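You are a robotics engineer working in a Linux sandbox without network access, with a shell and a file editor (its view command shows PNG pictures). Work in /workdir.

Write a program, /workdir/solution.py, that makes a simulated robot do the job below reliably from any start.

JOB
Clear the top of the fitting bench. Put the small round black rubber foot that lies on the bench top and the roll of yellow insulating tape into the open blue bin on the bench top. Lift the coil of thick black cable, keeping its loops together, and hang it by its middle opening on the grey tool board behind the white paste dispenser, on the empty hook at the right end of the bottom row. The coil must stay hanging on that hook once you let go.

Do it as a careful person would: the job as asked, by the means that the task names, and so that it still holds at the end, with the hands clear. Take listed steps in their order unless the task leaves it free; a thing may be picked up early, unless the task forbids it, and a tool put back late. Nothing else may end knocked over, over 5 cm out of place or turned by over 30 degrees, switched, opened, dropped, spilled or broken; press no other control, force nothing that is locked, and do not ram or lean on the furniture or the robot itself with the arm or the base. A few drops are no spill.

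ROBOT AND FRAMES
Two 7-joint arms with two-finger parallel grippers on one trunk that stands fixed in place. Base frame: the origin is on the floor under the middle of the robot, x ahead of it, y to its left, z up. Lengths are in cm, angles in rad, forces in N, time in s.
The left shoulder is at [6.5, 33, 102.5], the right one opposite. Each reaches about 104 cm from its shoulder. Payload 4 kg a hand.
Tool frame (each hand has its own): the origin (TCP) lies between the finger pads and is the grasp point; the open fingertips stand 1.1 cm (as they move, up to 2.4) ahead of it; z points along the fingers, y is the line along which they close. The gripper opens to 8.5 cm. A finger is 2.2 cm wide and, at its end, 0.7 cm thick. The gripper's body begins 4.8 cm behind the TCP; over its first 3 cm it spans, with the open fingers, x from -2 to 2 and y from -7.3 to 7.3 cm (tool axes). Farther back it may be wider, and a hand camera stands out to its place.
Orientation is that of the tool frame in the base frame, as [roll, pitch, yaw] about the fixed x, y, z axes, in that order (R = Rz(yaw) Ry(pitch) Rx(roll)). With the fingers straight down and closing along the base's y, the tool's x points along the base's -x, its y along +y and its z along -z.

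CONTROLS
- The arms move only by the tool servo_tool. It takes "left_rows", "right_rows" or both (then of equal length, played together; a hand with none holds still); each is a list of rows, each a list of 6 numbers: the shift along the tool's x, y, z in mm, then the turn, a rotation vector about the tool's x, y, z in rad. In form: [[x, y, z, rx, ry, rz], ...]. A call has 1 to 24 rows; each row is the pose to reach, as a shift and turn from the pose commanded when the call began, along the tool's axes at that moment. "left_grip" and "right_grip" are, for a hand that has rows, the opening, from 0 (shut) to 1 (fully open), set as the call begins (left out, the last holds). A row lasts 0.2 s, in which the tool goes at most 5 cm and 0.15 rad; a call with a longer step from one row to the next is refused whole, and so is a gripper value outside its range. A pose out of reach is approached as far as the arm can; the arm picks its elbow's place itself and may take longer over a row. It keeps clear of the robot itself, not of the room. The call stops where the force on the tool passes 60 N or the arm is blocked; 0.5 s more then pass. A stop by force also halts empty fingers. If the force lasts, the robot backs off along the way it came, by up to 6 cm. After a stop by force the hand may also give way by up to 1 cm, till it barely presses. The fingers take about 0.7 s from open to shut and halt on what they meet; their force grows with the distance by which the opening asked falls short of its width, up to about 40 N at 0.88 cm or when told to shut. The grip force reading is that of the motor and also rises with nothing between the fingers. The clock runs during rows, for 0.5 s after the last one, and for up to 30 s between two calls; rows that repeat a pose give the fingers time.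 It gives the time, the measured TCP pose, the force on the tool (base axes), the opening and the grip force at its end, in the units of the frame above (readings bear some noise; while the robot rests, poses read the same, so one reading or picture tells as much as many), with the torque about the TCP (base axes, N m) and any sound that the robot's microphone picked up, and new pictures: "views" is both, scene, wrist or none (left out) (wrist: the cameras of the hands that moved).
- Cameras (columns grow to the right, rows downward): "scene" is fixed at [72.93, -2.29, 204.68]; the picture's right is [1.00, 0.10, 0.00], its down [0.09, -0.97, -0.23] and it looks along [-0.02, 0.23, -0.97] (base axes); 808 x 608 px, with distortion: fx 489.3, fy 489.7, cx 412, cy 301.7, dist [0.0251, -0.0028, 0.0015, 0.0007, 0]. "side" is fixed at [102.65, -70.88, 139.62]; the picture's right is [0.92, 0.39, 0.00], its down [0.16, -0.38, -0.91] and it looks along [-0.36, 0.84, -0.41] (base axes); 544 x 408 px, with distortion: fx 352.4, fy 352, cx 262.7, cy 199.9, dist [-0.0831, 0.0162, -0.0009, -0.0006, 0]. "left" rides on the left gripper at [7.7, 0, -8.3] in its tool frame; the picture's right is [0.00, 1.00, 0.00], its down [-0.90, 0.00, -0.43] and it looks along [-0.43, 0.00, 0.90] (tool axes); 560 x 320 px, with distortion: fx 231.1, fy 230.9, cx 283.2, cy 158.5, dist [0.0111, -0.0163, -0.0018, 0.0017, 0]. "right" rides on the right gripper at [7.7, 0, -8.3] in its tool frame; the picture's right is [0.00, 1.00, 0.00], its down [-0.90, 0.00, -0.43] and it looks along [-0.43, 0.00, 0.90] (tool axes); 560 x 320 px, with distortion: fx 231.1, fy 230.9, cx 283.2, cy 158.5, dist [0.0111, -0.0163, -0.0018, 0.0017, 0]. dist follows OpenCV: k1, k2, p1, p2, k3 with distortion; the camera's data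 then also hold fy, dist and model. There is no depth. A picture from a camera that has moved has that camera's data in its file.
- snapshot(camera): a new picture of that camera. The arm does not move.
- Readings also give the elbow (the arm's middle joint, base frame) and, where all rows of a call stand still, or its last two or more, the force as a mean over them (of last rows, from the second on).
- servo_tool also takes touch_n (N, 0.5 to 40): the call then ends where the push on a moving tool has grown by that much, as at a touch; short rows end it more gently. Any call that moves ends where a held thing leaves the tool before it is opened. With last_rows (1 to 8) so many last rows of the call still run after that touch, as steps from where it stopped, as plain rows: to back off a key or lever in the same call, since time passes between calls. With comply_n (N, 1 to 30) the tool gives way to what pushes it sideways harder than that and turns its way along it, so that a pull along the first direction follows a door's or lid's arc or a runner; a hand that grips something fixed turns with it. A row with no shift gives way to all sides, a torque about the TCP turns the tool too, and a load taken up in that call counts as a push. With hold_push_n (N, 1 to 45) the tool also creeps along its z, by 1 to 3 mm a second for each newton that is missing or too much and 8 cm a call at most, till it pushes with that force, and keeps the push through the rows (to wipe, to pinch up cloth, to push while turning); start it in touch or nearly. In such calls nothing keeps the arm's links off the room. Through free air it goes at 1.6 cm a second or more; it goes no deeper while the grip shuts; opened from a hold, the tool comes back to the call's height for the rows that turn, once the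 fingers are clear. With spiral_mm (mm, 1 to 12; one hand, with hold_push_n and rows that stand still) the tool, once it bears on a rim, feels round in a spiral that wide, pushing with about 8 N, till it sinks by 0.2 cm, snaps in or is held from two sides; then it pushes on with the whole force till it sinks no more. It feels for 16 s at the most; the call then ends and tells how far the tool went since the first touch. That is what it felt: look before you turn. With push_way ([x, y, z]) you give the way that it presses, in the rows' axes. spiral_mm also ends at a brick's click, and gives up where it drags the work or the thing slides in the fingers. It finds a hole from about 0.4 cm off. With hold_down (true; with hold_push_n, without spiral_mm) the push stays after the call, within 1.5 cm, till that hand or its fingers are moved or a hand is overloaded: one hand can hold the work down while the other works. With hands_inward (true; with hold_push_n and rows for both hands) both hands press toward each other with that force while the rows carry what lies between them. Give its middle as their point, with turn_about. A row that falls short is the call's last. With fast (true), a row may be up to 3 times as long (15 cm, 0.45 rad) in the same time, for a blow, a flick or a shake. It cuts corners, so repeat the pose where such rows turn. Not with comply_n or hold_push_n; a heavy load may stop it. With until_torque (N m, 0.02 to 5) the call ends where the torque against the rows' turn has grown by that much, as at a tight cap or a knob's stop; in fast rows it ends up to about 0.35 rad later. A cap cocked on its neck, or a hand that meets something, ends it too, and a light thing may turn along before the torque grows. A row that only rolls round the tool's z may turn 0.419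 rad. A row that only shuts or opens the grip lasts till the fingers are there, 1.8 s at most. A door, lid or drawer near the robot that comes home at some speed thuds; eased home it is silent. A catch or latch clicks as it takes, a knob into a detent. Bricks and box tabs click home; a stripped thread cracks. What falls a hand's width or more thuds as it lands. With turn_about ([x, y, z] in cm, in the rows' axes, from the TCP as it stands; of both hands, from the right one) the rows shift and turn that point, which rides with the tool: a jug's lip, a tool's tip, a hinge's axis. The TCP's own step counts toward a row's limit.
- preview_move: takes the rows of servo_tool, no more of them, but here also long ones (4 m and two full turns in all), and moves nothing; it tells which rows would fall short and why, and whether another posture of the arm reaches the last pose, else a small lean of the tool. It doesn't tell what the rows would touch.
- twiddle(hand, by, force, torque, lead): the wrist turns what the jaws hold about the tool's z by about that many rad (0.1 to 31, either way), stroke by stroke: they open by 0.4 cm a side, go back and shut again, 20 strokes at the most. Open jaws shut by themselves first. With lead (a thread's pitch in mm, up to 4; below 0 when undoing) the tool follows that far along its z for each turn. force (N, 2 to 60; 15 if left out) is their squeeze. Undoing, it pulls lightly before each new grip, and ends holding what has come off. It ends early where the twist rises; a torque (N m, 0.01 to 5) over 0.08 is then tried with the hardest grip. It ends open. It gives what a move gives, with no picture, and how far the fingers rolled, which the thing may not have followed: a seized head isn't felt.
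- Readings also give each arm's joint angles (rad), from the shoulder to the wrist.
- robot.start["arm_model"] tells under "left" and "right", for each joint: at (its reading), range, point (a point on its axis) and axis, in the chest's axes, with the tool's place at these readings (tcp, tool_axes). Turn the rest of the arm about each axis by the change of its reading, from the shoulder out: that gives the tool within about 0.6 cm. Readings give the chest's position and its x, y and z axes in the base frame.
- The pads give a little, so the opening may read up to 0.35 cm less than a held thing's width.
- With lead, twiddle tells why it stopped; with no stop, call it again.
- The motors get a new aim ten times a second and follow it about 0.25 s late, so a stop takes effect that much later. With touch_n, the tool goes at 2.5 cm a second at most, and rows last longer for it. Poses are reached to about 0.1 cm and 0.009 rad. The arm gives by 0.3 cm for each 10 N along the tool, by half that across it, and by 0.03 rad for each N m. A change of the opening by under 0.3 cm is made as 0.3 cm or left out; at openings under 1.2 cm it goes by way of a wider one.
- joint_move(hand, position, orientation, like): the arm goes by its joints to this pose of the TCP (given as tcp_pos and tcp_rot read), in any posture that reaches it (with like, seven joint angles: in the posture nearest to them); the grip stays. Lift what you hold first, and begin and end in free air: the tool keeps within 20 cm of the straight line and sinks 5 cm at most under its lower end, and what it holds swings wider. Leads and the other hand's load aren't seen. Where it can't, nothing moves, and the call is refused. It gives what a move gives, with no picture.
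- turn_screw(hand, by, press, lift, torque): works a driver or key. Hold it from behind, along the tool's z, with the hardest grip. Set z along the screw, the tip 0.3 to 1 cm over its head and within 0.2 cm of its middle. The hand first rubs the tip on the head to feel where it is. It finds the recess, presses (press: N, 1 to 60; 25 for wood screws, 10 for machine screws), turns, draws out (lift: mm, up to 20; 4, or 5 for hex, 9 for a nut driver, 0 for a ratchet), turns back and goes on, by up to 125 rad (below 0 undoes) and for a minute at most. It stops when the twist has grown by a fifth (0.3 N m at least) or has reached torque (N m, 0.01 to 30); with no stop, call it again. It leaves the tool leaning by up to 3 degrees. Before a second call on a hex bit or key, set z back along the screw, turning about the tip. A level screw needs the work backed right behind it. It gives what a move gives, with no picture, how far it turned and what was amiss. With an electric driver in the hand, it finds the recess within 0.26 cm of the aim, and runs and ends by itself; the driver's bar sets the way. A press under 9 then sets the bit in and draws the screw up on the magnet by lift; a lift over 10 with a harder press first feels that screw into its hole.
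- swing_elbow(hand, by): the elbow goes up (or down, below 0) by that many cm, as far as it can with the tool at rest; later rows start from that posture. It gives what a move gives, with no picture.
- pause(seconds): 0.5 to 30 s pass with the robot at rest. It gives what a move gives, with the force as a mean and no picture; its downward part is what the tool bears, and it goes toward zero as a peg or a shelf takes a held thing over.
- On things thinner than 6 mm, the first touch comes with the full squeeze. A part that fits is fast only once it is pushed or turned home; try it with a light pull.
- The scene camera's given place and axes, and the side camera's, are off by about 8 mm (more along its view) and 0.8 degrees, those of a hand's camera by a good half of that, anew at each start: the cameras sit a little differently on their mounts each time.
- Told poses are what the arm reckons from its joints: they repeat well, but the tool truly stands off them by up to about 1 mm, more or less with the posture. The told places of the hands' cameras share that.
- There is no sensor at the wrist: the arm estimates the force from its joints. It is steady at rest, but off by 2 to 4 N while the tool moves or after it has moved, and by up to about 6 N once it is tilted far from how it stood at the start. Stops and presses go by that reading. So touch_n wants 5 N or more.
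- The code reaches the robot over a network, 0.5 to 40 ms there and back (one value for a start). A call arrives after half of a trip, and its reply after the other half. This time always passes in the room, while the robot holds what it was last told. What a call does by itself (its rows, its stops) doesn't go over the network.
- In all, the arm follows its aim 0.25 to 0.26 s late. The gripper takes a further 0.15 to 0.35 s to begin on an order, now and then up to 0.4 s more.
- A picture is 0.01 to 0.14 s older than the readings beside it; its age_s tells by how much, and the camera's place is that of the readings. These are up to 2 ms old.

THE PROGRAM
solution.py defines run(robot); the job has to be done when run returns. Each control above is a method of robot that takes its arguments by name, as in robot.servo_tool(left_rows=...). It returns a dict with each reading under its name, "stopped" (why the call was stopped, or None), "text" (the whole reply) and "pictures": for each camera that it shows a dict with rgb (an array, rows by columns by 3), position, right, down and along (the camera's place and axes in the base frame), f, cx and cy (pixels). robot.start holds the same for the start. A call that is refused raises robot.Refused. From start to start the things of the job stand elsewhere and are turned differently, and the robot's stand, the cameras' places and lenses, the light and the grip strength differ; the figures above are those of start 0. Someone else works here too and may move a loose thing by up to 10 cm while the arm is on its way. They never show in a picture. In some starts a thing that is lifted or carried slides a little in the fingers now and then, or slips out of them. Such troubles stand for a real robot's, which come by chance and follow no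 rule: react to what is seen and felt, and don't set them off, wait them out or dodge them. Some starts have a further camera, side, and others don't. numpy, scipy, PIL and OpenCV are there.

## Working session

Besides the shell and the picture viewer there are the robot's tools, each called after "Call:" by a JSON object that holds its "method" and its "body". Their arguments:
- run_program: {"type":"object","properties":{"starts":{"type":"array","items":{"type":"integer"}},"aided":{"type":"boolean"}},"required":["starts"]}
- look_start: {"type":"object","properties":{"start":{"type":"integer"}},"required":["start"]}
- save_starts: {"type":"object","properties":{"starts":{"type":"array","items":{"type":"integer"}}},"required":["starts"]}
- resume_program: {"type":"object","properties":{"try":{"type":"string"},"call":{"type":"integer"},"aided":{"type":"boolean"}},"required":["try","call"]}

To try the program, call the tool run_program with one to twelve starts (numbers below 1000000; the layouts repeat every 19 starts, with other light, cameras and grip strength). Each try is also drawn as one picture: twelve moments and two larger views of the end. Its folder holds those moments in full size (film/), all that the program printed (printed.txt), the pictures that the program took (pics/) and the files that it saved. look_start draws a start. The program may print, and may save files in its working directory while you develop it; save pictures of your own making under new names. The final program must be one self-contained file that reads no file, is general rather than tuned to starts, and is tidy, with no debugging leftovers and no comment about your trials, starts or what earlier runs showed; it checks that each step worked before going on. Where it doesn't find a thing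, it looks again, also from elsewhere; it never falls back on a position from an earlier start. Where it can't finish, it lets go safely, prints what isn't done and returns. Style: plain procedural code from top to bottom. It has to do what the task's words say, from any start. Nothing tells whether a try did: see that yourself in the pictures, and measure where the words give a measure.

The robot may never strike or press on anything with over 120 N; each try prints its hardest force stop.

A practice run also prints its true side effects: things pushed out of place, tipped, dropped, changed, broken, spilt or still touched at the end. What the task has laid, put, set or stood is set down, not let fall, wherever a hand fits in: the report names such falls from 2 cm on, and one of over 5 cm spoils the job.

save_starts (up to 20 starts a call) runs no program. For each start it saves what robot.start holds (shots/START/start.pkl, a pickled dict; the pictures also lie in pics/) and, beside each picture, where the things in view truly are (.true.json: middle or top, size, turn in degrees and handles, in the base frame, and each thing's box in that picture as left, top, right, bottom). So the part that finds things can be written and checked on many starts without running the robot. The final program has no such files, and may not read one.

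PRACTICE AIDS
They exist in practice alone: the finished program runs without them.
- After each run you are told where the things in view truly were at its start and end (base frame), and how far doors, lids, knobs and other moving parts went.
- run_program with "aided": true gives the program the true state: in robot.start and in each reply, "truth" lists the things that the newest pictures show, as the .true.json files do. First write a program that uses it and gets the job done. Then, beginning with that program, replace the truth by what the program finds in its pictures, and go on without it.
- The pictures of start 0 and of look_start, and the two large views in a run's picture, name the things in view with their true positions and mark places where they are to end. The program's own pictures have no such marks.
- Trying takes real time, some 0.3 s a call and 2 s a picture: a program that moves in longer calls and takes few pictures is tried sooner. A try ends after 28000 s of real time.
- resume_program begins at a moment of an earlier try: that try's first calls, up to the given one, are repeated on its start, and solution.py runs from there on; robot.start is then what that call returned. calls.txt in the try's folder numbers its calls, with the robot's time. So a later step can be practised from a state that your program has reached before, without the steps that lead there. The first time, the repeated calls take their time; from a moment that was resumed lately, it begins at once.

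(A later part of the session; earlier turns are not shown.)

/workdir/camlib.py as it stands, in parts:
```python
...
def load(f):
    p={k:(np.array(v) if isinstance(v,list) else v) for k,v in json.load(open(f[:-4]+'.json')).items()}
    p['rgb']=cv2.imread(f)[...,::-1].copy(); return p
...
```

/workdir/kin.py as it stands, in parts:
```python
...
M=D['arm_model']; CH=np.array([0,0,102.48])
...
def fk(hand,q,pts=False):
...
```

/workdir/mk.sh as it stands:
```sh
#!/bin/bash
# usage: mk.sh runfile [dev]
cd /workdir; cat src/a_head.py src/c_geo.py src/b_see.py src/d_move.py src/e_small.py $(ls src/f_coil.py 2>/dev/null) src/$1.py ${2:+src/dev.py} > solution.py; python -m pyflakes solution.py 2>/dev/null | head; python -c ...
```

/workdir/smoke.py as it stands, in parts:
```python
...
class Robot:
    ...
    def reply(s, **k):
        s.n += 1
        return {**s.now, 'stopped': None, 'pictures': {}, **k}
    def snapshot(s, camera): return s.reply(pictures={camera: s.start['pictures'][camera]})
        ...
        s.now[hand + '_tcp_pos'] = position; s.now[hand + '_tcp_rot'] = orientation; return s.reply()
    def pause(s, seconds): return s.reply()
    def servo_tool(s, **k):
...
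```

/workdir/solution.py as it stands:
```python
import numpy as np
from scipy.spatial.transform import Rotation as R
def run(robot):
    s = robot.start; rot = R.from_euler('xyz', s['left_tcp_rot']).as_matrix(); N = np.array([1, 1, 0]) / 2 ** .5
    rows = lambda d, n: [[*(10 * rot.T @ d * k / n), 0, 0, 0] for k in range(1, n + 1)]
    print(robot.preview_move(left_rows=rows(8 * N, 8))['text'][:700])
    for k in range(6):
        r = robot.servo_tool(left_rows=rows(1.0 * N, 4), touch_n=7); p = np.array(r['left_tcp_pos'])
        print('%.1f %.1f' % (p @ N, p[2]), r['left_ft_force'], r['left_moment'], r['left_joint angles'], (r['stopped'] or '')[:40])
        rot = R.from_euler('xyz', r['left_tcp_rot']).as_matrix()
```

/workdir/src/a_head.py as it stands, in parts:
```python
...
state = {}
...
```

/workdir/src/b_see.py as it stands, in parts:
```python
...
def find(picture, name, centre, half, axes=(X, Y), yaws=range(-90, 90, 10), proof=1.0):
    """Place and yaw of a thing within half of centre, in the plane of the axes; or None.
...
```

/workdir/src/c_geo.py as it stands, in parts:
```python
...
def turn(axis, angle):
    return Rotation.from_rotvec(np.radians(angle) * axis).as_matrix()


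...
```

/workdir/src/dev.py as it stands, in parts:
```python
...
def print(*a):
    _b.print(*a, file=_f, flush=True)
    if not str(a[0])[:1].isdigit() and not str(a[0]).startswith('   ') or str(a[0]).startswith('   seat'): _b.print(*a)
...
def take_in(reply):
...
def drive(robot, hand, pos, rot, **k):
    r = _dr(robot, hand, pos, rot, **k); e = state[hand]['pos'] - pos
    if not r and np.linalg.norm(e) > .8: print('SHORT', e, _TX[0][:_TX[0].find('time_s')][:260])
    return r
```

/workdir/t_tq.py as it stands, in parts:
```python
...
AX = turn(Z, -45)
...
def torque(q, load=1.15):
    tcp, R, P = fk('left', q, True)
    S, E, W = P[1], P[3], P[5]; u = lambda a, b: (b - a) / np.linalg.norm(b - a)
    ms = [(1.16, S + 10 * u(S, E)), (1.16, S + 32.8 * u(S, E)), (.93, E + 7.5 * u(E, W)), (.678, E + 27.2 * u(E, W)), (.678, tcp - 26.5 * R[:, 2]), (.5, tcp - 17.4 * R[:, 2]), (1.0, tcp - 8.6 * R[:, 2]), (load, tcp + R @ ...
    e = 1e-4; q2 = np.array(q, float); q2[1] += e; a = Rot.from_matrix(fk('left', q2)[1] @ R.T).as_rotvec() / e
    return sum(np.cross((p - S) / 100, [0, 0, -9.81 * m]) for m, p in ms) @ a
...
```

```bash
cd /workdir && sed -i 's/^    def pause(s, seconds): return s.reply()/&\n    def swing_elbow(s, hand, by): return s.reply()/' smoke.py && cat smoke.py | head -50 && ./mk.sh z_main && python smoke.py 8 | tail -3 && ./mk.sh z_coil dev; rm -f trace.txt
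```

```text
# kinematic stand-in for the robot: start pictures only, every move arrives; catches plain coding errors
import pickle, sys, runpy, numpy as np, os
from scipy.spatial.transform import Rotation as R
class Stop(BaseException): pass
class Robot:
    class Refused(Exception): pass
    def __init__(s, n):
        s.start = pickle.load(open(f'/workdir/shots/{n}/start.pkl', 'rb')); s.now = {k: v for k, v in s.start.items() if k != 'pictures'}; s.n = 0
    def reply(s, **k):
        s.n += 1
        return {**s.now, 'stopped': None, 'pictures': {}, **k}
    def snapshot(s, camera): return s.reply(pictures={camera: s.start['pictures'][camera]})
    def joint_move(s, hand, position, orientation, like):
        s.now[hand + '_tcp_pos'] = position; s.now[hand + '_tcp_rot'] = orientation; return s.reply()
    def pause(s, seconds): return s.reply()
    def swing_elbow(s, hand, by): return s.reply()
    def servo_tool(s, **k):
        for h in ('left', 'right'):
            if h + '_rows' in k:
                r = np.array(k[h + '_rows'][-1]); rot = R.from_euler('xyz', s.now[h + '_tcp_rot'])
                s.now[h + '_tcp_pos'] = list(s.now[h + '_tcp_pos'] + rot.apply(r[:3] / 10)); s.now[h + '_tcp_rot'] = list((rot * R.from_rotvec(r[3:])).as_euler('xyz'))
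                if h + '_grip' in k: s.now[h + '_width'] = 8.5 * k[h + '_grip']
        return s.reply()
os.makedirs('/tmp/smoke', exist_ok=True); os.chdir('/tmp/smoke')
r = Robot(sys.argv[1] if len(sys.argv) > 1 else 0); runpy.run_path('/workdir/solution.py')['run'](r); print('calls', r.n)Traceback (most recent call last):
  File "/workdir/smoke.py", line 25, in <module>
    r = Robot(sys.argv[1] if len(sys.argv) > 1 else 0); runpy.run_path('/workdir/solution.py')['run'](r); print('calls', r.n)
                                                        ~~~~~~~~~~~~~~~~~~~~~~~~~~~~~~~~~~~~~~~~~~~~~^^^
  File "/workdir/solution.py", line 870, in run
    step(robot, *arguments)
    ~~~~^^^^^^^^^^^^^^^^^^^
  File "/workdir/solution.py", line 625, in put_in_bin
    box = search(robot, "right", "bin")
  File "/workdir/solution.py", line 513, in search
    found = find_on_bench(view_from_above(robot, hand, place), name, place, 16)
                          ~~~~~~~~~~~~~~~^^^^^^^^^^^^^^^^^^^^
  File "/workdir/solution.py", line 486, in view_from_above
    return look(robot, hand)
  File "/workdir/solution.py", line 362, in look
    take_in(robot.snapshot(camera=camera))
    ~~~~~~~^^^^^^^^^^^^^^^^^^^^^^^^^^^^^^^
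  File "/workdir/solution.py", line 356, in take_in
    mask_fingers(picture, state[camera])
    ~~~~~~~~~~~~^^^^^^^^^^^^^^^^^^^^^^^^
  File "/workdir/solution.py", line 260, in mask_fingers
    cv2.fillConvexPoly(picture["clear"], cv2.convexHull(pixels[pixels[:, 0] > -1e3].astype(np.int32)), 0)
    ~~~~~~~~~~~~~~~~~~^^^^^^^^^^^^^^^^^^^^^^^^^^^^^^^^^^^^^^^^^^^^^^^^^^^^^^^^^^^^^^^^^^^^^^^^^^^^^^^^^^^
cv2.error: OpenCV(4.12.0) /io/opencv/modules/imgproc/src/drawing.cpp:2404: error: (-215:Assertion failed) points.checkVector(2, CV_32S) >= 0 in function 'fillConvexPoly'
```

```bash
cd /workdir && python - <<'E'
s=open('smoke.py').read()
s=s.replace("""    def snapshot(s, camera): return s.reply(pictures={camera: s.start['pictures'][camera]})
""","""    def snapshot(s, camera):
        p = dict(s.start['pictures'][camera])
        if camera in ('left', 'right'):
            r0, r1 = (R.from_euler('xyz', d[camera + '_tcp_rot']) for d in (s.start, s.now)); d = r1 * r0.inv()
            p['position'] = s.now[camera + '_tcp_pos'] + d.apply(np.array(p['position']) - s.start[camera + '_tcp_pos'])
            for k in ('right', 'down', 'along'): p[k] = d.apply(p[k])
        return s.reply(pictures={camera: p})
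""")
open('smoke.py','w').write(s)
E
./mk.sh z_main && time python smoke.py 8 | tail -3 && ./mk.sh z_coil dev; rm -f trace.txt
```

```text
Not done: the bin is nowhere to be seen; the bin is nowhere to be seen; the hook is not to be seen
calls 34
real	0m4.033s
user	0m4.116s
sys	0m0.071s
```

Call:
{"method": "run_program", "body": {"starts": [14,0], "aided": true}}

```text
start 14: the program ran to its end; ended at 144 s after 59 calls; force stops 0; side effects: none; picture: runs/035_start14/film.png
truly, at the start (base frame, cm): rubber foot middle [73.8, -1.8, 78.8], turned 97.0 degrees; parts bin middle [95.6, -9.1, 82.8], turned 45.0 degrees; insulating tape middle [61.5, 19.0, 78.9], turned 101.0 degrees; tied cable coil middle [51.2, 35.6, 81.2], turned 135.0 degrees; bottom right middle tool board hook top [98.2, 70.7, 117.7], turned -45.0 degrees; paste dispenser lever middle [57.2, 57.2, 116.5], turned to -0.0 degrees (shut 0.0, open 70.0)
truly, at the end (base frame, cm): rubber foot middle [73.8, -1.8, 78.8], turned 97.0 degrees; parts bin middle [95.6, -9.1, 82.8], turned 45.0 degrees; insulating tape middle [61.5, 19.0, 78.9], turned 101.0 degrees; tied cable coil middle [96.7, 67.6, 110.8], turned 29.0 degrees; bottom right middle tool board hook top [98.2, 70.7, 117.7], turned -45.0 degrees; paste dispenser lever middle [57.2, 57.2, 116.5], turned to -0.0 degrees (shut 0.0, open 70.0); paste dispenser ram middle [52.7, 59.8, 100.0], slid to -0.0 (shut 0.0, open 6.0); driver cord middle [81.7, 27.8, 78.6]; electric screwdriver middle [79.2, 8.5, 79.7], turned -45.0 degrees
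truly, parts that move: paste dispenser lever turns from 0 (shut) to 70 (open) degrees: -0 at the start, -0 to -0 on the way, -0 at the end; paste dispenser ram slides from 0 (shut) to 60 (open) mm: -0 at the start, -0 to -0 on the way, -0 at the end; driver controller torque dial turns from 0 (shut) to 240 (open) degrees: 0 at the start, 0 to 0 on the way, 0 at the end; driver controller power switch turns from 0 (shut) to 60 (open) degrees: -0 at the start, -0 to -0 on the way, -0 at the end; screwdriver bit turns from 0 (shut) to 360 (open) degrees: 0 at the start, 0 to 0 on the way, 0 at the end
coil: it is no longer where it was
grip at 0 w 3.51 > 3.51 g27
SHORT [ 0.1  0.  -0.8] 
   seat [ 0.3 -6.9  3.1]
hangs
END coil [ 20.6 116.2 110.8] 75

start 0: the program ran to its end; ended at 125 s after 50 calls; force stops 0; side effects: none; picture: runs/035_start0/film.png
truly, at the start (base frame, cm): rubber foot middle [62.9, 13.0, 78.8], turned 26.0 degrees; parts bin middle [95.6, -9.1, 82.8], turned 45.0 degrees; insulating tape middle [70.1, 4.3, 78.9], turned 135.0 degrees; tied cable coil middle [51.2, 35.6, 81.2], turned 135.0 degrees; bottom right middle tool board hook top [98.2, 70.7, 117.7], turned -45.0 degrees; paste dispenser lever middle [57.2, 57.2, 116.5], turned to -0.0 degrees (shut 0.0, open 70.0); paste dispenser ram middle [52.7, 59.8, 100.0], slid to -0.0 (shut 0.0, open 6.0)
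truly, at the end (base frame, cm): rubber foot middle [62.9, 13.0, 78.8], turned 26.0 degrees; parts bin middle [95.6, -9.1, 82.8], turned 45.0 degrees; insulating tape middle [70.1, 4.3, 78.9], turned 135.0 degrees; tied cable coil middle [96.7, 68.2, 110.3], turned 44.0 degrees; bottom right middle tool board hook top [98.2, 70.7, 117.7], turned -45.0 degrees; paste dispenser lever middle [57.2, 57.2, 116.5], turned to -0.0 degrees (shut 0.0, open 70.0); paste dispenser ram middle [52.7, 59.8, 100.0], slid to -0.0 (shut 0.0, open 6.0); driver cord middle [81.7, 27.8, 78.6]; electric screwdriver middle [79.2, 8.5, 79.7], turned -45.0 degrees; driver controller torque dial middle [97.1, 35.6, 82.0], turned to 0.0 degrees (shut 0.0, open 240.0)
truly, parts that move: paste dispenser lever turns from 0 (shut) to 70 (open) degrees: -0 at the start, -0 to -0 on the way, -0 at the end; paste dispenser ram slides from 0 (shut) to 60 (open) mm: -0 at the start, -0 to -0 on the way, -0 at the end; driver controller torque dial turns from 0 (shut) to 240 (open) degrees: 0 at the start, 0 to 0 on the way, 0 at the end; driver controller power switch turns from 0 (shut) to 60 (open) degrees: -0 at the start, -0 to -0 on the way, -0 at the end; screwdriver bit turns from 0 (shut) to 360 (open) degrees: 0 at the start, 0 to 0 on the way, 0 at the end
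grip at -0 w 3.60 > 3.60 g39
   seat [-0.2 -6.4  3. ]
hangs
END coil [ 20.2 116.6 110.3] 76
```

```bash
cd /workdir && for r in 035_start14 035_start0; do grep -E "hook_coil|true coil|hook \[|fit|bundle|coil:" runs/$r/trace.txt | sed -E 's/stopped in row ([0-9]+) \([a-z]+ hand\): /STOP\1 /; s/ +/ /g' | cut -c1-170 | tail -32; echo; done
```

```text
 true coil [ 5.1 59.9 81.2] tilt 0 yaw 135.0 tool [ -6.1 -12.1 9. ]
 bundle pic 13 None -0.02
coil: it is no longer where it was
 bundle pic 16 -0.1 0.48
 bundle pic 17 0.1 0.49
 bundle pic 18 0.2 0.49
 true coil [ 5. 59.9 91.5] tilt 2 yaw 135.0 tool [ 0. -10.4 -0.3]
35 81 hook_coil/carry l [ 23.2 50.4 100.6] z [-0.07 0.23 -0.97] F [ 0.1 1.1 -11. ] w 3.51 g27 q [ 0.9 0.5 0.7 1.5 -0.1 1.2 0.3] Ez 139 
 true coil [ 20.7 60.1 103.3] tilt 12 yaw 60.0 tool [ 0.1 -10.5 -0.3]
36 85 hook_coil/carry l [ 20.6 73.1 105.2] z [-0. 0.56 -0.83] F [ 0.1 0.5 -12. ] w 3.51 g27 q [0.6 0.5 0.7 1.4 0.1 0.9 0.7] Ez 139 
 true coil [ 20.8 81.6 111.3] tilt 32 yaw 44.0 tool [ 0.1 -10.5 -0.3]
37 86 hook_coil/carry l [ 17.3 89.3 110.4] z [ 0.1 0.72 -0.69] F [ 0.4 -1. -11.9] w 3.51 g27 q [0.3 0.6 0.6 1.3 0. 0.6 1.1] Ez 138 
 true coil [ 18.4 96.2 118.2] tilt 44 yaw 36.0 tool [ 0.1 -10.5 -0.3]
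 fit [-0.5 3.6 3.3 -0.2 -1.1] 0.86
40 95 hook_coil/carry l [ 17.3 97.2 109. ] z [ 0.12 0.79 -0.6 ] F [ 0.7 0.6 -12.4] w 3.51 g26 q [ 0.3 0.8 0.9 1.2 -0.5 0.5 1.4] Ez 133 
 true coil [ 18.4 103.2 117.5] tilt 51 yaw 36.0 tool [ 0.1 -10.5 -0.3]
 fit [-0.7 3.3 2.9 -0.3 -1.1] 0.86
42 98 hook_coil/carry l [ 17.4 102.1 109. ] z [ 0.12 0.79 -0.6 ] F [ 0.8 1.2 -12.1] w 3.51 g26 q [ 0.2 0.8 0.9 1. -0.5 0.6 1.4] Ez 130 
 true coil [ 18.5 108. 117.5] tilt 51 yaw 36.0 tool [ 0.1 -10.5 -0.3]
43 104 hook_coil/feel l [ 17.6 107.4 103.9] z [ 0.09 0.8 -0.6 ] F [-1.9 4.4 -7.4] w 3.39 g26 q [ 0. 1. 0.8 0.8 -0.5 0.6 1.4] Ez 124 STOP23 the force on the tool changed b
 true coil [ 19. 112.8 112.7] tilt 54 yaw 33.0 tool [ 0.3 -10.4 -0.8]
44 105 hook_coil/carry l [ 17.6 107.2 104. ] z [ 0.1 0.79 -0.61] F [ 0.7 2.3 -9.2] w 3.39 g26 q [ 0. 1. 0.8 0.8 -0.5 0.6 1.4] Ez 125 
45 108 hook_coil/feel l [ 17.6 107.2 103.5] z [ 0.11 0.81 -0.58] F [ 1. 2.4 -9.1] w 3.39 g27 q [ 0.1 1. 0.8 0.9 -0.5 0.5 1.4] Ez 125 STOP15 the force on the tool changed 
 true coil [ 18.8 112.5 112.4] tilt 55 yaw 34.0 tool [ 0.2 -10.3 -0.8]
46 111 hook_coil/carry l [ 19.6 114.8 100.6] z [ 0.05 0.98 -0.21] F [-2.1 0.5 2.7] w 3.39 g27 q [ 0.1 1.4 1.3 0.8 -0.6 0.2 0.9] Ez 110 
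 true coil [ 19.8 116.1 110.9] tilt 79 yaw 45.0 tool [ 0.2 -10.4 -0.8]
47 114 hook_coil/set_opening l [ 19.6 114.9 100.5] z [ 0.05 0.98 -0.2 ] F [ 0.9 0.1 -2.1] w 4.76 g0 q [ 0.1 1.4 1.3 0.8 -0.6 0.2 0.9] Ez 109 
 true coil [ 19.6 116.4 110.9] tilt 80 yaw 38.0 tool [ -0. -10.5 -0.6]
48 116 hook_coil/set_opening l [ 19.6 114.9 100.5] z [ 0.05 0.98 -0.2 ] F [ 0.9 0.1 -2.1] w 8.07 g0 q [ 0.1 1.4 1.3 0.8 -0.6 0.2 0.9] Ez 109 
49 120 hook_coil/shift l [ 19.3 107.1 101.5] z [ 0.05 0.97 -0.24] F [ 0.1 0.6 -0.5] w 8.07 g0 q [ 0.3 1.2 1.1 1.2 -0.5 0. 1. ] Ez 116 
 true coil [ 19.4 115.6 110.9] tilt 71 yaw 31.0 tool [ 0.7 11. 0.3]
 true coil [ 19.6 116.4 110.8] tilt 75 yaw 29.0 tool [-0.7 11. 10.9]

 hook [ 20.1 121.8 118.1] err [ 0.7 -0.2 -0.2]
 bundle pic 13 -0.2 0.53
 bundle pic 14 0.1 0.43
 bundle pic 15 -0.1 0.48
 true coil [11.8 61.2 91.1] tilt 1 yaw 136.0 tool [ -0.4 -10.5 0. ]
26 65 hook_coil/carry l [ 24.7 50. 100.7] z [-0.07 0.23 -0.97] F [ 1.2 -2.1 -10.2] w 3.6 g39 q [ 1. 0.5 0.8 1.4 -0.1 1.2 0.3] Ez 139 
 true coil [ 21.7 59.8 103.2] tilt 11 yaw 60.0 tool [ -0.4 -10.5 0. ]
27 68 hook_coil/carry l [ 22.1 72.5 105. ] z [-0.01 0.56 -0.83] F [ -0.2 -2.2 -11.6] w 3.6 g39 q [0.7 0.6 0.8 1.4 0. 0.9 0.7] Ez 138 
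 true coil [ 21.7 81.2 110.8] tilt 31 yaw 45.0 tool [ -0.4 -10.5 0.1]
28 70 hook_coil/carry l [ 19. 88.8 109.6] z [ 0.09 0.71 -0.7 ] F [ 0.6 -2.3 -8.5] w 3.39 g40 q [0.2 0.6 0.5 1.3 0.2 0.7 0.9] Ez 138 
 true coil [ 19.6 96.1 117.1] tilt 45 yaw 37.0 tool [ -0.5 -10.5 0. ]
 fit [ 1.2 1.6 3.8 -0. -1. ] 0.74
31 79 hook_coil/carry l [ 18.3 97.1 108.1] z [ 0.13 0.79 -0.6 ] F [ 1.2 -0.9 -11. ] w 3.39 g40 q [ 0.3 0.8 0.9 1.2 -0.4 0.5 1.4] Ez 132 
 true coil [ 18.9 103.4 116.3] tilt 53 yaw 36.0 tool [ -0.5 -10.4 0.2]
 fit [ 0.8 0.9 3.2 -0.2 -1.1] 0.77
33 82 hook_coil/carry l [ 18.4 101.9 107.9] z [ 0.12 0.79 -0.6 ] F [ 0. -1.6 -9.2] w 3.39 g40 q [ 0.2 0.9 0.9 1. -0.5 0.6 1.4] Ez 129 
 true coil [ 18.9 108.3 116.1] tilt 52 yaw 35.0 tool [ -0.6 -10.4 0.2]
34 87 hook_coil/feel l [ 18.5 106.2 104.6] z [ 0.1 0.8 -0.6] F [ 0.2 -2.2 -10.3] w 3.39 g40 q [ 0.1 1. 0.9 0.9 -0.5 0.6 1.4] Ez 125 STOP20 the force on the tool changed b
 true coil [ 19.2 112.4 112.9] tilt 53 yaw 34.0 tool [ -0.5 -10.4 0.1]
35 88 hook_coil/carry l [ 18.6 106. 104.5] z [ 0.1 0.79 -0.6 ] F [ 1.3 -2.6 -10.5] w 3.39 g40 q [ 0.1 1. 0.8 0.9 -0.5 0.6 1.4] Ez 125 
36 90 hook_coil/feel l [ 18.5 106. 104.1] z [ 0.11 0.8 -0.58] F [ 0.8 -0.4 -7.2] w 3.39 g39 q [ 0.1 1. 0.8 0.9 -0.5 0.5 1.4] Ez 126 STOP10 the force on the tool changed b
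 true coil [ 19.1 112.1 112.6] tilt 54 yaw 35.0 tool [ -0.5 -10.4 0. ]
37 93 hook_coil/carry l [ 20.4 113.7 100.7] z [ 0.05 0.97 -0.22] F [ 0.1 -4.6 -4.9] w 3.39 g40 q [ 0.2 1.4 1.3 0.8 -0.6 0.2 0.9] Ez 110 
 true coil [ 19.9 116.2 110.8] tilt 77 yaw 46.0 tool [ -0.5 -10.4 0.1]
38 96 hook_coil/set_opening l [ 20.4 113.7 100.5] z [ 0.05 0.97 -0.23] F [ 1.8 -1.3 0.3] w 4.77 g0 q [ 0.2 1.4 1.3 0.8 -0.6 0.2 0.9] Ez 111 
39 99 hook_coil/set_opening l [ 20.4 113.7 100.5] z [ 0.05 0.97 -0.23] F [ 0.8 -0.1 1.5] w 8.03 g0 q [ 0.2 1.4 1.3 0.8 -0.6 0.2 0.9] Ez 111 
40 101 hook_coil/shift l [ 20.1 105.9 102.2] z [ 0.05 0.97 -0.23] F [ 3. -2.8 -0.5] w 8.03 g0 q [ 0.3 1.2 1.2 1.2 -0.5 0. 1. ] Ez 117 
 true coil [ 20.2 116.6 110.3] tilt 76 yaw 44.0 tool [ 0.1 10.8 1.3]
```

```bash
cd /workdir && python - <<'E'
import pickle,numpy as np
from t_tq import *
for r,rg in (('035_start14',range(35,47)),('035_start0',range(27,38))):
    Q,M_,ax=pickle.load(open(f'runs/{r}/q.pkl','rb'))
    for c,who,ql,qr in Q:
        if c in rg: print(c,who,np.array(ql),'%.1f'%torque(ql),AX.T@fk('left',ql,True)[2][3])
print(np.array(M['left']['range']))
E
sed -n 36,42p runs/035_start14/calls.txt
```

```text
35 hook_coil/carry [ 0.91  0.49  0.73  1.48 -0.09  1.22  0.3 ] 20.1 [  1.01  25.74 139.41]
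36 hook_coil/carry [0.62 0.53 0.74 1.42 0.09 0.89 0.72] 23.0 [  2.23  31.74 138.52]
37 hook_coil/carry [0.28 0.57 0.63 1.28 0.04 0.65 1.05] 27.8 [  0.81  39.45 137.61]
38 hook_coil/hook_coil [ 0.44  0.67  1.01  1.27 -0.41  0.69  1.36] 26.2 [  5.7   37.3  135.07]
40 hook_coil/carry [ 0.28  0.76  0.9   1.2  -0.46  0.51  1.42] 30.2 [  6.29  42.58 132.52]
42 hook_coil/carry [ 0.15  0.85  0.86  1.01 -0.49  0.58  1.43] 33.4 [  6.23  47.04 129.89]
43 hook_coil/feel [ 0.04  1.01  0.83  0.82 -0.49  0.6   1.38] 37.1 [  6.88  52.37 124.42]
44 hook_coil/carry [ 0.04  1.    0.83  0.81 -0.49  0.62  1.39] 37.1 [  6.61  52.46 124.64]
45 hook_coil/feel [ 0.05  0.99  0.8   0.88 -0.49  0.52  1.4 ] 36.7 [  6.73  51.88 125.15]
46 hook_coil/carry [ 0.13  1.38  1.28  0.79 -0.58  0.18  0.9 ] 38.7 [ 13.18  53.59 109.78]
27 hook_coil/carry [0.67 0.56 0.81 1.39 0.03 0.92 0.74] 23.0 [  3.58  30.99 137.77]
28 hook_coil/carry [0.21 0.57 0.48 1.26 0.21 0.67 0.92] 28.7 [ -0.04  40.52 137.7 ]
29 hook_coil/hook_coil [ 0.46  0.69  1.01  1.27 -0.39  0.69  1.33] 26.3 [  6.3  37.  134.7]
31 hook_coil/carry [ 0.28  0.77  0.89  1.22 -0.45  0.48  1.41] 30.2 [  6.57  42.62 132.26]
33 hook_coil/carry [ 0.16  0.86  0.86  1.02 -0.5   0.56  1.43] 33.4 [  6.63  47.05 129.5 ]
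34 hook_coil/feel [ 0.07  0.99  0.85  0.86 -0.5   0.59  1.39] 36.3 [  7.21  51.2  125.31]
35 hook_coil/carry [ 0.07  0.98  0.85  0.86 -0.5   0.6   1.39] 36.3 [  7.18  51.17 125.38]
36 hook_coil/feel [ 0.08  0.97  0.83  0.92 -0.5   0.53  1.4 ] 36.0 [  7.12  50.88 125.74]
37 hook_coil/carry [ 0.16  1.36  1.27  0.83 -0.61  0.18  0.93] 38.1 [ 13.75  52.66 110.48]
[[-3.05  3.05]
 [-2.2   2.2 ]
 [-3.05  3.05]
 [ 0.03  2.53]
 [-3.05  3.05]
 [-2.04  2.04]
 [-3.05  3.05]]
36 86.4 s joint_move
37 89.9 s swing_elbow
38 89.9 s snapshot
39 94.8 s servo_tool
40 94.8 s snapshot
41 98.5 s servo_tool
42 103.6 s servo_tool
```

```bash
cd /workdir && cat > src/z_t3.py <<'E'


def run(robot):
    state.update(axes=turn(Z, -45), pictures={}, places={}, trail=[], tried=[], front=50.3)
    def show(r):
        take_in(r); print(state["left"]["pos"].round(1), state["left"]["force"].round(1), np.round(r["left_joint angles"], 2), r["text"][:r["text"].find("time_s")][:200])
    show(robot.pause(seconds=0.5))
    show(robot.swing_elbow(hand="left", by=-8))
    show(robot.swing_elbow(hand="left", by=-8))
    p, rot = state["left"]["pos"], state["left"]["rot"]
    for k in range(1, 8):
        drive(robot, "left", p + 0.7 * k * Y, rot, step=0.25, touch_n=7)
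        show(robot.pause(seconds=0.5))
E
./mk.sh z_t3
```

```text
(no output)
```

Call:
{"method": "resume_program", "body": {"try": "035_start14", "call": 41}}

```text
start 14: the program ran to its end; ended at 128 s after 17 calls; force stops 0; side effects: s coil is still touched; picture: runs/036_start14/film.png
truly, at the start (base frame, cm): rubber foot middle [73.8, -1.8, 78.8], turned 97.0 degrees; parts bin middle [95.6, -9.1, 82.8], turned 45.0 degrees; insulating tape middle [61.5, 19.0, 78.9], turned 101.0 degrees; tied cable coil middle [51.2, 35.6, 81.2], turned 135.0 degrees; bottom right middle tool board hook top [98.2, 70.7, 117.7], turned -45.0 degrees; paste dispenser lever middle [57.2, 57.2, 116.5], turned to -0.0 degrees (shut 0.0, open 70.0)
truly, at the end (base frame, cm): rubber foot middle [73.8, -1.8, 78.8], turned 97.0 degrees; parts bin middle [95.6, -9.1, 82.8], turned 45.0 degrees; insulating tape middle [61.5, 19.0, 78.9], turned 101.0 degrees; tied cable coil middle [93.6, 65.3, 112.8], turned 34.0 degrees; bottom right middle tool board hook top [98.2, 70.7, 117.7], turned -45.0 degrees; nut driver middle [83.9, 81.4, 127.6], turned -120.0 degrees; mains cord middle [106.6, 54.6, 79.3]; paste dispenser lever middle [57.2, 57.2, 116.5], turned to -0.0 degrees (shut 0.0, open 70.0); driver controller middle [105.7, 39.2, 84.1], turned -45.0 degrees; driver controller torque dial middle [97.1, 35.6, 82.0], turned to 0.0 degrees (shut 0.0, open 240.0); paste dispenser ram middle [52.7, 59.8, 100.0], slid to -0.0 (shut 0.0, open 6.0); rubber mallet middle [72.8, 95.5, 102.6], turned -136.0 degrees; driver controller power switch middle [103.2, 29.6, 84.1], turned to -0.0 degrees (shut 0.0, open 60.0); driver cord middle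 [81.7, 27.8, 78.6]
truly, parts that move: paste dispenser lever turns from 0 (shut) to 70 (open) degrees: -0 at the start, -0 to -0 on the way, -0 at the end; paste dispenser ram slides from 0 (shut) to 60 (open) mm: -0 at the start, -0 to -0 on the way, -0 at the end; driver controller torque dial turns from 0 (shut) to 240 (open) degrees: 0 at the start, 0 to 0 on the way, 0 at the end; driver controller power switch turns from 0 (shut) to 60 (open) degrees: -0 at the start, -0 to -0 on the way, -0 at the end; screwdriver bit turns from 0 (shut) to 360 (open) degrees: 0 at the start, 0 to 0 on the way, 0 at the end
[ 18.4 101.9 109. ] [  0.6   1.1 -12.1] [ 0.15  0.85  0.86  1.01 -0.49  0.58  1.43] 
[ 18.3 101.9 109. ] [  1.    0.4 -12. ] [ 0.16  0.85  0.87  1.   -0.5   0.58  1.43] 
[ 18.3 101.9 109. ] [  1.    0.4 -12.1] [ 0.16  0.85  0.87  1.   -0.5   0.58  1.43] 
[ 18.3 102.6 109. ] [  1.    0.7 -12.3] [ 0.14  0.86  0.86  0.98 -0.5   0.6   1.43] 
[ 18.4 103.4 108.9] [ -0.    0.1 -12.5] [ 0.12  0.88  0.86  0.94 -0.5   0.61  1.43] 
[ 18.3 104.  109. ] [ -0.2   0.9 -11.2] [ 0.1   0.89  0.85  0.91 -0.51  0.62  1.43] 
[ 18.4 104.7 108.8] [  0.6   0.9 -11. ] [ 0.08  0.91  0.84  0.87 -0.51  0.64  1.42] 
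[ 18.5 105.6 105. ] [ -1.    0.8 -11.2] [ 0.06  0.97  0.84  0.84 -0.51  0.65  1.41] 
[ 18.5 106.1 104.7] [-1.6  1.1 -9.3] [ 0.04  0.98  0.81  0.81 -0.47  0.65  1.39] 
[ 18.6 106.7 104.2] [-1.9  2.6 -8.9] [ 0.04  1.    0.83  0.81 -0.49  0.64  1.39]
```

```bash
cd /workdir && ./mk.sh z_main dev; rm -f trace.txt
```

```text
(no output)
```

Call:
{"method": "run_program", "body": {"starts": [44,45,48,50,51,53,54,55], "aided": true}}

```text
start 44: the program ran to its end; ended at 217 s after 101 calls; force stops 0; side effects: none; picture: runs/037_start44/film.png
truly, at the start (base frame, cm): rubber foot middle [56.4, 16.1, 78.8], turned -93.0 degrees; parts bin middle [85.0, 1.6, 82.8], turned 45.0 degrees; insulating tape middle [50.3, 29.2, 78.9], turned 50.0 degrees; tied cable coil middle [59.1, 56.9, 81.2], turned -140.0 degrees; bottom right middle tool board hook top [87.6, 81.3, 117.7], turned -45.0 degrees; paste dispenser lever middle [46.6, 67.8, 116.5], turned to -0.0 degrees (shut 0.0, open 70.0); paste dispenser ram middle [42.1, 70.4, 100.0], slid to -0.0 (shut 0.0, open 6.0)
truly, at the end (base frame, cm): rubber foot middle [81.8, 6.0, 80.8], turned -76.0 degrees; parts bin middle [84.5, 1.9, 82.9], turned 45.0 degrees; insulating tape middle [87.2, 2.6, 80.3], turned 38.0 degrees; tied cable coil middle [86.1, 78.5, 110.8], turned -131.0 degrees; bottom right middle tool board hook top [87.6, 81.3, 117.7], turned -45.0 degrees; paste dispenser lever middle [46.6, 67.8, 116.5], turned to -0.0 degrees (shut 0.0, open 70.0); paste dispenser ram middle [42.1, 70.4, 100.0], slid to -0.0 (shut 0.0, open 6.0); driver cord middle [71.0, 38.5, 78.7]; electric screwdriver middle [68.4, 19.2, 79.8], turned -45.0 degrees; driver controller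 torque dial middle [86.5, 46.2, 82.0], turned to 0.0 degrees (shut 0.0, open 240.0)
truly, parts that move: paste dispenser lever turns from 0 (shut) to 70 (open) degrees: -0 at the start, -0 to -0 on the way, -0 at the end; paste dispenser ram slides from 0 (shut) to 60 (open) mm: -0 at the start, -0 to -0 on the way, -0 at the end; screwdriver bit turns from 0 (shut) to 360 (open) degrees: 0 at the start, 0 to 0.1 on the way, 0.1 at the end; driver controller torque dial turns from 0 (shut) to 240 (open) degrees: 0 at the start, 0 to 0 on the way, 0 at the end; driver controller power switch turns from 0 (shut) to 60 (open) degrees: -0 at the start, -0 to -0 on the way, -0 at the end
grip at 180 w 3.60 > 3.56 g29
   seat [-0.3 -8.   3.1]
The foot and the tape lie in the bin, and the coil hangs.
END coil [  5.4 116.4 110.8] 77

start 45: the program ran to its end; ended at 219 s after 101 calls; force stops 0; side effects: none; picture: runs/037_start45/film.png
truly, at the start (base frame, cm): rubber foot middle [67.2, 4.1, 78.8], turned 46.0 degrees; parts bin middle [92.1, -5.5, 82.8], turned 45.0 degrees; insulating tape middle [63.9, 14.4, 78.9], turned 45.0 degrees; tied cable coil middle [42.8, 39.4, 81.2], turned 43.0 degrees; bottom right middle tool board hook top [94.7, 74.2, 117.7], turned -45.0 degrees; paste dispenser lever middle [53.7, 60.7, 116.5], turned to -0.0 degrees (shut 0.0, open 70.0)
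truly, at the end (base frame, cm): rubber foot middle [88.8, -1.7, 80.7], turned 55.0 degrees; parts bin middle [91.4, -5.7, 82.9], turned 43.0 degrees; insulating tape middle [94.7, -4.7, 80.3], turned 21.0 degrees; tied cable coil middle [93.2, 72.0, 110.3], turned 54.0 degrees; bottom right middle tool board hook top [94.7, 74.2, 117.7], turned -45.0 degrees; paste dispenser lever middle [53.7, 60.7, 116.5], turned to -0.0 degrees (shut 0.0, open 70.0); paste dispenser ram middle [49.2, 63.3, 100.0], slid to -0.0 (shut 0.0, open 6.0); driver cord middle [78.2, 31.5, 78.7]; electric screwdriver middle [75.8, 12.2, 79.8], turned -47.0 degrees
truly, parts that move: paste dispenser lever turns from 0 (shut) to 70 (open) degrees: -0 at the start, -0 to -0 on the way, -0 at the end; paste dispenser ram slides from 0 (shut) to 60 (open) mm: -0 at the start, -0 to -0 on the way, -0 at the end; screwdriver bit turns from 0 (shut) to 360 (open) degrees: 0 at the start, 0 to 0 on the way, 0 at the end; driver controller power switch turns from 0 (shut) to 60 (open) degrees: -0 at the start, -0 to -0 on the way, -0 at the end; driver controller torque dial turns from 0 (shut) to 240 (open) degrees: 0 at the start, 0 to 0 on the way, 0 at the end
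grip at 180 w 3.44 > 3.44 g39
   seat [-0.3 -5.6  3.1]
The foot and the tape lie in the bin, and the coil hangs.
END coil [ 15.  116.8 110.3] 77

start 48: the program ran to its end; ended at 218 s after 101 calls; force stops 0; side effects: none; picture: runs/037_start48/film.png
truly, at the start (base frame, cm): rubber foot middle [48.6, 23.0, 78.8], turned -57.0 degrees; parts bin middle [88.6, -2.0, 82.8], turned 45.0 degrees; insulating tape middle [63.9, 12.2, 78.9], turned -128.0 degrees; tied cable coil middle [56.9, 48.6, 81.2], turned -137.0 degrees; bottom right middle tool board hook top [91.1, 77.8, 117.7], turned -45.0 degrees; paste dispenser lever middle [50.1, 64.3, 116.5], turned to -0.0 degrees (shut 0.0, open 70.0); paste dispenser ram middle [45.6, 66.8, 100.0], slid to -0.0 (shut 0.0, open 6.0)
truly, at the end (base frame, cm): rubber foot middle [84.8, 1.8, 80.7], turned -49.0 degrees; parts bin middle [88.2, -1.6, 82.8], turned 45.0 degrees; insulating tape middle [90.7, 0.9, 80.4], turned -132.0 degrees; tied cable coil middle [89.6, 74.9, 110.8], turned -125.0 degrees; bottom right middle tool board hook top [91.1, 77.8, 117.7], turned -45.0 degrees; paste dispenser lever middle [50.1, 64.3, 116.5], turned to -0.0 degrees (shut 0.0, open 70.0); paste dispenser ram middle [45.6, 66.8, 100.0], slid to -0.0 (shut 0.0, open 6.0); driver cord middle [74.5, 35.1, 78.6]; electric screwdriver middle [71.8, 15.9, 79.8], turned -45.0 degrees
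truly, parts that move: paste dispenser lever turns from 0 (shut) to 70 (open) degrees: -0 at the start, -0 to -0 on the way, -0 at the end; paste dispenser ram slides from 0 (shut) to 60 (open) mm: -0 at the start, -0 to -0 on the way, -0 at the end; screwdriver bit turns from 0 (shut) to 360 (open) degrees: 0 at the start, 0 to 5 on the way, 3 at the end; driver controller torque dial turns from 0 (shut) to 240 (open) degrees: 0 at the start, 0 to 0 on the way, 0 at the end; driver controller power switch turns from 0 (shut) to 60 (open) degrees: -0 at the start, -0 to -0 on the way, -0 at the end
grip at 180 w 3.67 > 3.60 g26
   seat [-0.3 -5.7  3.1]
The foot and the tape lie in the bin, and the coil hangs.
END coil [ 10.4 116.3 110.8] 76

start 50: the program ran to its end; ended at 273 s after 135 calls; force stops 0; side effects: none; picture: runs/037_start50/film.png
truly, at the start (base frame, cm): rubber foot middle [57.3, 25.4, 78.8], turned 145.0 degrees; parts bin middle [92.1, -5.5, 82.8], turned 45.0 degrees; insulating tape middle [69.7, 4.4, 78.9], turned 58.0 degrees; tied cable coil middle [47.6, 39.1, 81.2], turned 135.0 degrees; bottom right middle tool board hook top [94.7, 74.2, 117.7], turned -45.0 degrees; paste dispenser lever middle [53.7, 60.7, 116.5], turned to -0.0 degrees (shut 0.0, open 70.0); paste dispenser ram middle [49.2, 63.3, 100.0], slid to -0.0 (shut 0.0, open 6.0)
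truly, at the end (base frame, cm): rubber foot middle [88.7, -1.2, 80.8], turned 164.0 degrees; parts bin middle [91.3, -5.5, 82.9], turned 44.0 degrees; insulating tape middle [93.9, -4.3, 80.4], turned -2.0 degrees; tied cable coil middle [92.8, 71.3, 110.5], turned 48.0 degrees; bottom right middle tool board hook top [94.7, 74.2, 117.7], turned -45.0 degrees; paste dispenser lever middle [53.7, 60.7, 116.5], turned to -0.0 degrees (shut 0.0, open 70.0); paste dispenser ram middle [49.2, 63.3, 100.0], slid to -0.0 (shut 0.0, open 6.0); driver cord middle [78.1, 31.4, 78.6]; electric screwdriver middle [75.6, 12.1, 79.8], turned -46.0 degrees; driver controller torque dial middle [93.6, 39.1, 82.0], turned to 0.0 degrees (shut 0.0, open 240.0)
truly, parts that move: paste dispenser lever turns from 0 (shut) to 70 (open) degrees: -0 at the start, -0 to -0 on the way, -0 at the end; paste dispenser ram slides from 0 (shut) to 60 (open) mm: -0 at the start, -0 to -0 on the way, -0 at the end; screwdriver bit turns from 0 (shut) to 360 (open) degrees: 0 at the start, 0 to 0.1 on the way, 0.1 at the end; driver controller torque dial turns from 0 (shut) to 240 (open) degrees: 0 at the start, 0 to 0 on the way, 0 at the end; driver controller power switch turns from 0 (shut) to 60 (open) degrees: -0 at the start, -0 to -0 on the way, -0 at the end
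foot: it has slipped out of the fingers
foot: it has slipped out of the fingers
grip at 0 w 3.53 > 3.49 g32
   seat [-0.  -8.1  3.1]
The foot and the tape lie in the bin, and the coil hangs.
END coil [ 15.2 116.  110.5] 72

start 51: the program ran to its end; ended at 243 s after 117 calls; force stops 0; side effects: none; picture: runs/037_start51/film.png
truly, at the start (base frame, cm): rubber foot middle [67.0, 8.3, 78.8], turned 111.0 degrees; parts bin middle [88.6, -2.0, 82.8], turned 45.0 degrees; insulating tape middle [52.0, 23.7, 78.9], turned 45.0 degrees; tied cable coil middle [46.7, 42.9, 81.2], turned -42.0 degrees; bottom right middle tool board hook top [91.1, 77.8, 117.7], turned -45.0 degrees; paste dispenser lever middle [50.1, 64.3, 116.5], turned to -0.0 degrees (shut 0.0, open 70.0); paste dispenser ram middle [45.6, 66.8, 100.0], slid to -0.0 (shut 0.0, open 6.0)
truly, at the end (base frame, cm): rubber foot middle [84.5, 1.2, 80.7], turned 122.0 degrees; parts bin middle [88.1, -1.9, 82.8], turned 44.0 degrees; insulating tape middle [90.8, 0.3, 80.4], turned 37.0 degrees; tied cable coil middle [89.5, 74.9, 110.8], turned -128.0 degrees; bottom right middle tool board hook top [91.1, 77.8, 117.7], turned -45.0 degrees; paste dispenser lever middle [50.1, 64.3, 116.5], turned to -0.0 degrees (shut 0.0, open 70.0); paste dispenser ram middle [45.6, 66.8, 100.0], slid to -0.0 (shut 0.0, open 6.0); driver cord middle [74.5, 35.0, 78.6]; electric screwdriver middle [71.8, 15.7, 79.8], turned -45.0 degrees; driver controller torque dial middle [90.1, 42.7, 82.0], turned to 0.0 degrees (shut 0.0, open 240.0)
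truly, parts that move: paste dispenser lever turns from 0 (shut) to 70 (open) degrees: -0 at the start, -0 to -0 on the way, -0 at the end; paste dispenser ram slides from 0 (shut) to 60 (open) mm: -0 at the start, -0 to -0 on the way, -0 at the end; screwdriver bit turns from 0 (shut) to 360 (open) degrees: 0 at the start, 0 to 1.2 on the way, 1.2 at the end; driver controller power switch turns from 0 (shut) to 60 (open) degrees: -0 at the start, -0 to -0 on the way, -0 at the end; driver controller torque dial turns from 0 (shut) to 240 (open) degrees: 0 at the start, 0 to 0 on the way, 0 at the end
coil: it has slipped out of the fingers
grip at -0 w 3.56 > 3.40 g35
   seat [-0.1 -7.8  3.1]
The foot and the tape lie in the bin, and the coil hangs.
END coil [ 10.3 116.2 110.8] 76

start 53: the program ran to its end; ended at 215 s after 101 calls; force stops 0; side effects: none; picture: runs/037_start53/film.png
truly, at the start (base frame, cm): rubber foot middle [69.9, 8.1, 78.8], turned 106.0 degrees; parts bin middle [88.6, -2.0, 82.8], turned 45.0 degrees; insulating tape middle [52.0, 23.7, 78.9], turned 45.0 degrees; tied cable coil middle [44.1, 42.7, 81.2], turned 135.0 degrees; bottom right middle tool board hook top [91.1, 77.8, 117.7], turned -45.0 degrees; paste dispenser lever middle [50.1, 64.3, 116.5], turned to -0.0 degrees (shut 0.0, open 70.0); paste dispenser ram middle [45.6, 66.8, 100.0], slid to -0.0 (shut 0.0, open 6.0)
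truly, at the end (base frame, cm): rubber foot middle [84.6, 1.3, 80.7], turned 115.0 degrees; parts bin middle [88.0, -2.0, 82.8], turned 44.0 degrees; insulating tape middle [90.4, 0.2, 80.4], turned 44.0 degrees; tied cable coil middle [89.5, 74.7, 110.4], turned 41.0 degrees; bottom right middle tool board hook top [91.1, 77.8, 117.7], turned -45.0 degrees; paste dispenser lever middle [50.1, 64.3, 116.5], turned to -0.0 degrees (shut 0.0, open 70.0); paste dispenser ram middle [45.6, 66.8, 100.0], slid to -0.0 (shut 0.0, open 6.0); driver cord middle [74.5, 35.1, 78.6]; electric screwdriver middle [71.8, 15.8, 79.8], turned -46.0 degrees; driver controller torque dial middle [90.1, 42.7, 82.0], turned to 0.0 degrees (shut 0.0, open 240.0)
truly, parts that move: paste dispenser lever turns from 0 (shut) to 70 (open) degrees: -0 at the start, -0 to -0 on the way, -0 at the end; paste dispenser ram slides from 0 (shut) to 60 (open) mm: -0 at the start, -0 to -0 on the way, -0 at the end; screwdriver bit turns from 0 (shut) to 360 (open) degrees: 0 at the start, -0.2 to 0.1 on the way, -0.2 at the end; driver controller power switch turns from 0 (shut) to 60 (open) degrees: -0 at the start, -0 to -0 on the way, -0 at the end; driver controller torque dial turns from 0 (shut) to 240 (open) degrees: 0 at the start, 0 to 0 on the way, 0 at the end
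grip at -0 w 3.67 > 3.67 g24
   seat [-0.3 -6.3  3. ]
The foot and the tape lie in the bin, and the coil hangs.
END coil [ 10.5 116.1 110.4] 73

start 54: the program ran to its end; ended at 239 s after 114 calls; force stops 0; side effects: none; picture: runs/037_start54/film.png
truly, at the start (base frame, cm): rubber foot middle [54.9, 17.8, 78.8], turned 31.0 degrees; parts bin middle [85.0, 1.6, 82.8], turned 45.0 degrees; insulating tape middle [52.3, 28.8, 78.9], turned 67.0 degrees; tied cable coil middle [54.7, 53.7, 81.2], turned 47.0 degrees; bottom right middle tool board hook top [87.6, 81.3, 117.7], turned -45.0 degrees; paste dispenser lever middle [46.6, 67.8, 116.5], turned to -0.0 degrees (shut 0.0, open 70.0); paste dispenser ram middle [42.1, 70.4, 100.0], slid to -0.0 (shut 0.0, open 6.0)
truly, at the end (base frame, cm): rubber foot middle [82.7, 7.0, 80.8], turned 48.0 degrees; parts bin middle [85.0, 2.1, 82.9], turned 47.0 degrees; insulating tape middle [88.3, 5.2, 80.4], turned 65.0 degrees; tied cable coil middle [86.0, 79.4, 110.2], turned 44.0 degrees; bottom right middle tool board hook top [87.6, 81.3, 117.7], turned -45.0 degrees; paste dispenser lever middle [46.6, 67.8, 116.5], turned to -0.0 degrees (shut 0.0, open 70.0); paste dispenser ram middle [42.1, 70.4, 100.0], slid to -0.0 (shut 0.0, open 6.0); driver cord middle [71.1, 38.5, 78.7]; electric screwdriver middle [68.5, 19.1, 79.8], turned -45.0 degrees; driver controller torque dial middle [86.5, 46.2, 82.0], turned to 0.0 degrees (shut 0.0, open 240.0)
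truly, parts that move: paste dispenser lever turns from 0 (shut) to 70 (open) degrees: -0 at the start, -0 to -0 on the way, -0 at the end; paste dispenser ram slides from 0 (shut) to 60 (open) mm: -0 at the start, -0 to -0 on the way, -0 at the end; screwdriver bit turns from 0 (shut) to 360 (open) degrees: 0 at the start, 0 to 0.4 on the way, 0.4 at the end; driver controller torque dial turns from 0 (shut) to 240 (open) degrees: 0 at the start, 0 to 0 on the way, 0 at the end; driver controller power switch turns from 0 (shut) to 60 (open) degrees: -0 at the start, -0 to -0 on the way, -0 at the end
foot: the foot is no longer where it was
grip at 0 w 3.51 > 3.47 g43
   seat [ 0.1 -6.6  3. ]
The foot and the tape lie in the bin, and the coil hangs.
END coil [  4.7 117.  110.2] 78

start 55: the program ran to its end; ended at 238 s after 113 calls; force stops 0; side effects: none; picture: runs/037_start55/film.png
truly, at the start (base frame, cm): rubber foot middle [62.3, 14.1, 78.8], turned 127.0 degrees; parts bin middle [88.6, -2.0, 82.8], turned 45.0 degrees; insulating tape middle [50.5, 22.8, 78.9], turned -43.0 degrees; tied cable coil middle [44.9, 41.4, 81.2], turned -47.0 degrees; bottom right middle tool board hook top [91.1, 77.8, 117.7], turned -45.0 degrees; paste dispenser lever middle [50.1, 64.3, 116.5], turned to -0.0 degrees (shut 0.0, open 70.0); paste dispenser ram middle [45.6, 66.8, 100.0], slid to -0.0 (shut 0.0, open 6.0)
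truly, at the end (base frame, cm): rubber foot middle [85.0, 1.6, 80.7], turned 134.0 degrees; parts bin middle [87.9, -1.6, 82.9], turned 45.0 degrees; insulating tape middle [91.6, -0.3, 80.3], turned -106.0 degrees; tied cable coil middle [89.3, 74.7, 110.8], turned -140.0 degrees; bottom right middle tool board hook top [91.1, 77.8, 117.7], turned -45.0 degrees; paste dispenser lever middle [50.1, 64.3, 116.5], turned to -0.0 degrees (shut 0.0, open 70.0); paste dispenser ram middle [45.6, 66.8, 100.0], slid to -0.0 (shut 0.0, open 6.0); driver cord middle [74.5, 35.0, 78.7]; electric screwdriver middle [71.8, 15.7, 79.8], turned -45.0 degrees; driver controller torque dial middle [90.1, 42.7, 82.0], turned to 0.0 degrees (shut 0.0, open 240.0)
truly, parts that move: paste dispenser lever turns from 0 (shut) to 70 (open) degrees: -0 at the start, -0 to -0 on the way, -0 at the end; paste dispenser ram slides from 0 (shut) to 60 (open) mm: -0 at the start, -0 to -0 on the way, -0 at the end; screwdriver bit turns from 0 (shut) to 360 (open) degrees: 0 at the start, 0 to 0.2 on the way, 0.1 at the end; driver controller torque dial turns from 0 (shut) to 240 (open) degrees: 0 at the start, 0 to 0 on the way, 0 at the end; driver controller power switch turns from 0 (shut) to 60 (open) degrees: -0 at the start, -0 to -0 on the way, -0 at the end
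tape: the tape is no longer where it was
grip at 0 w 3.57 > 3.57 g35
   seat [ 0.  -6.4  3.2]
The foot and the tape lie in the bin, and the coil hangs.
END coil [ 10.3 116.  110.8] 73
```

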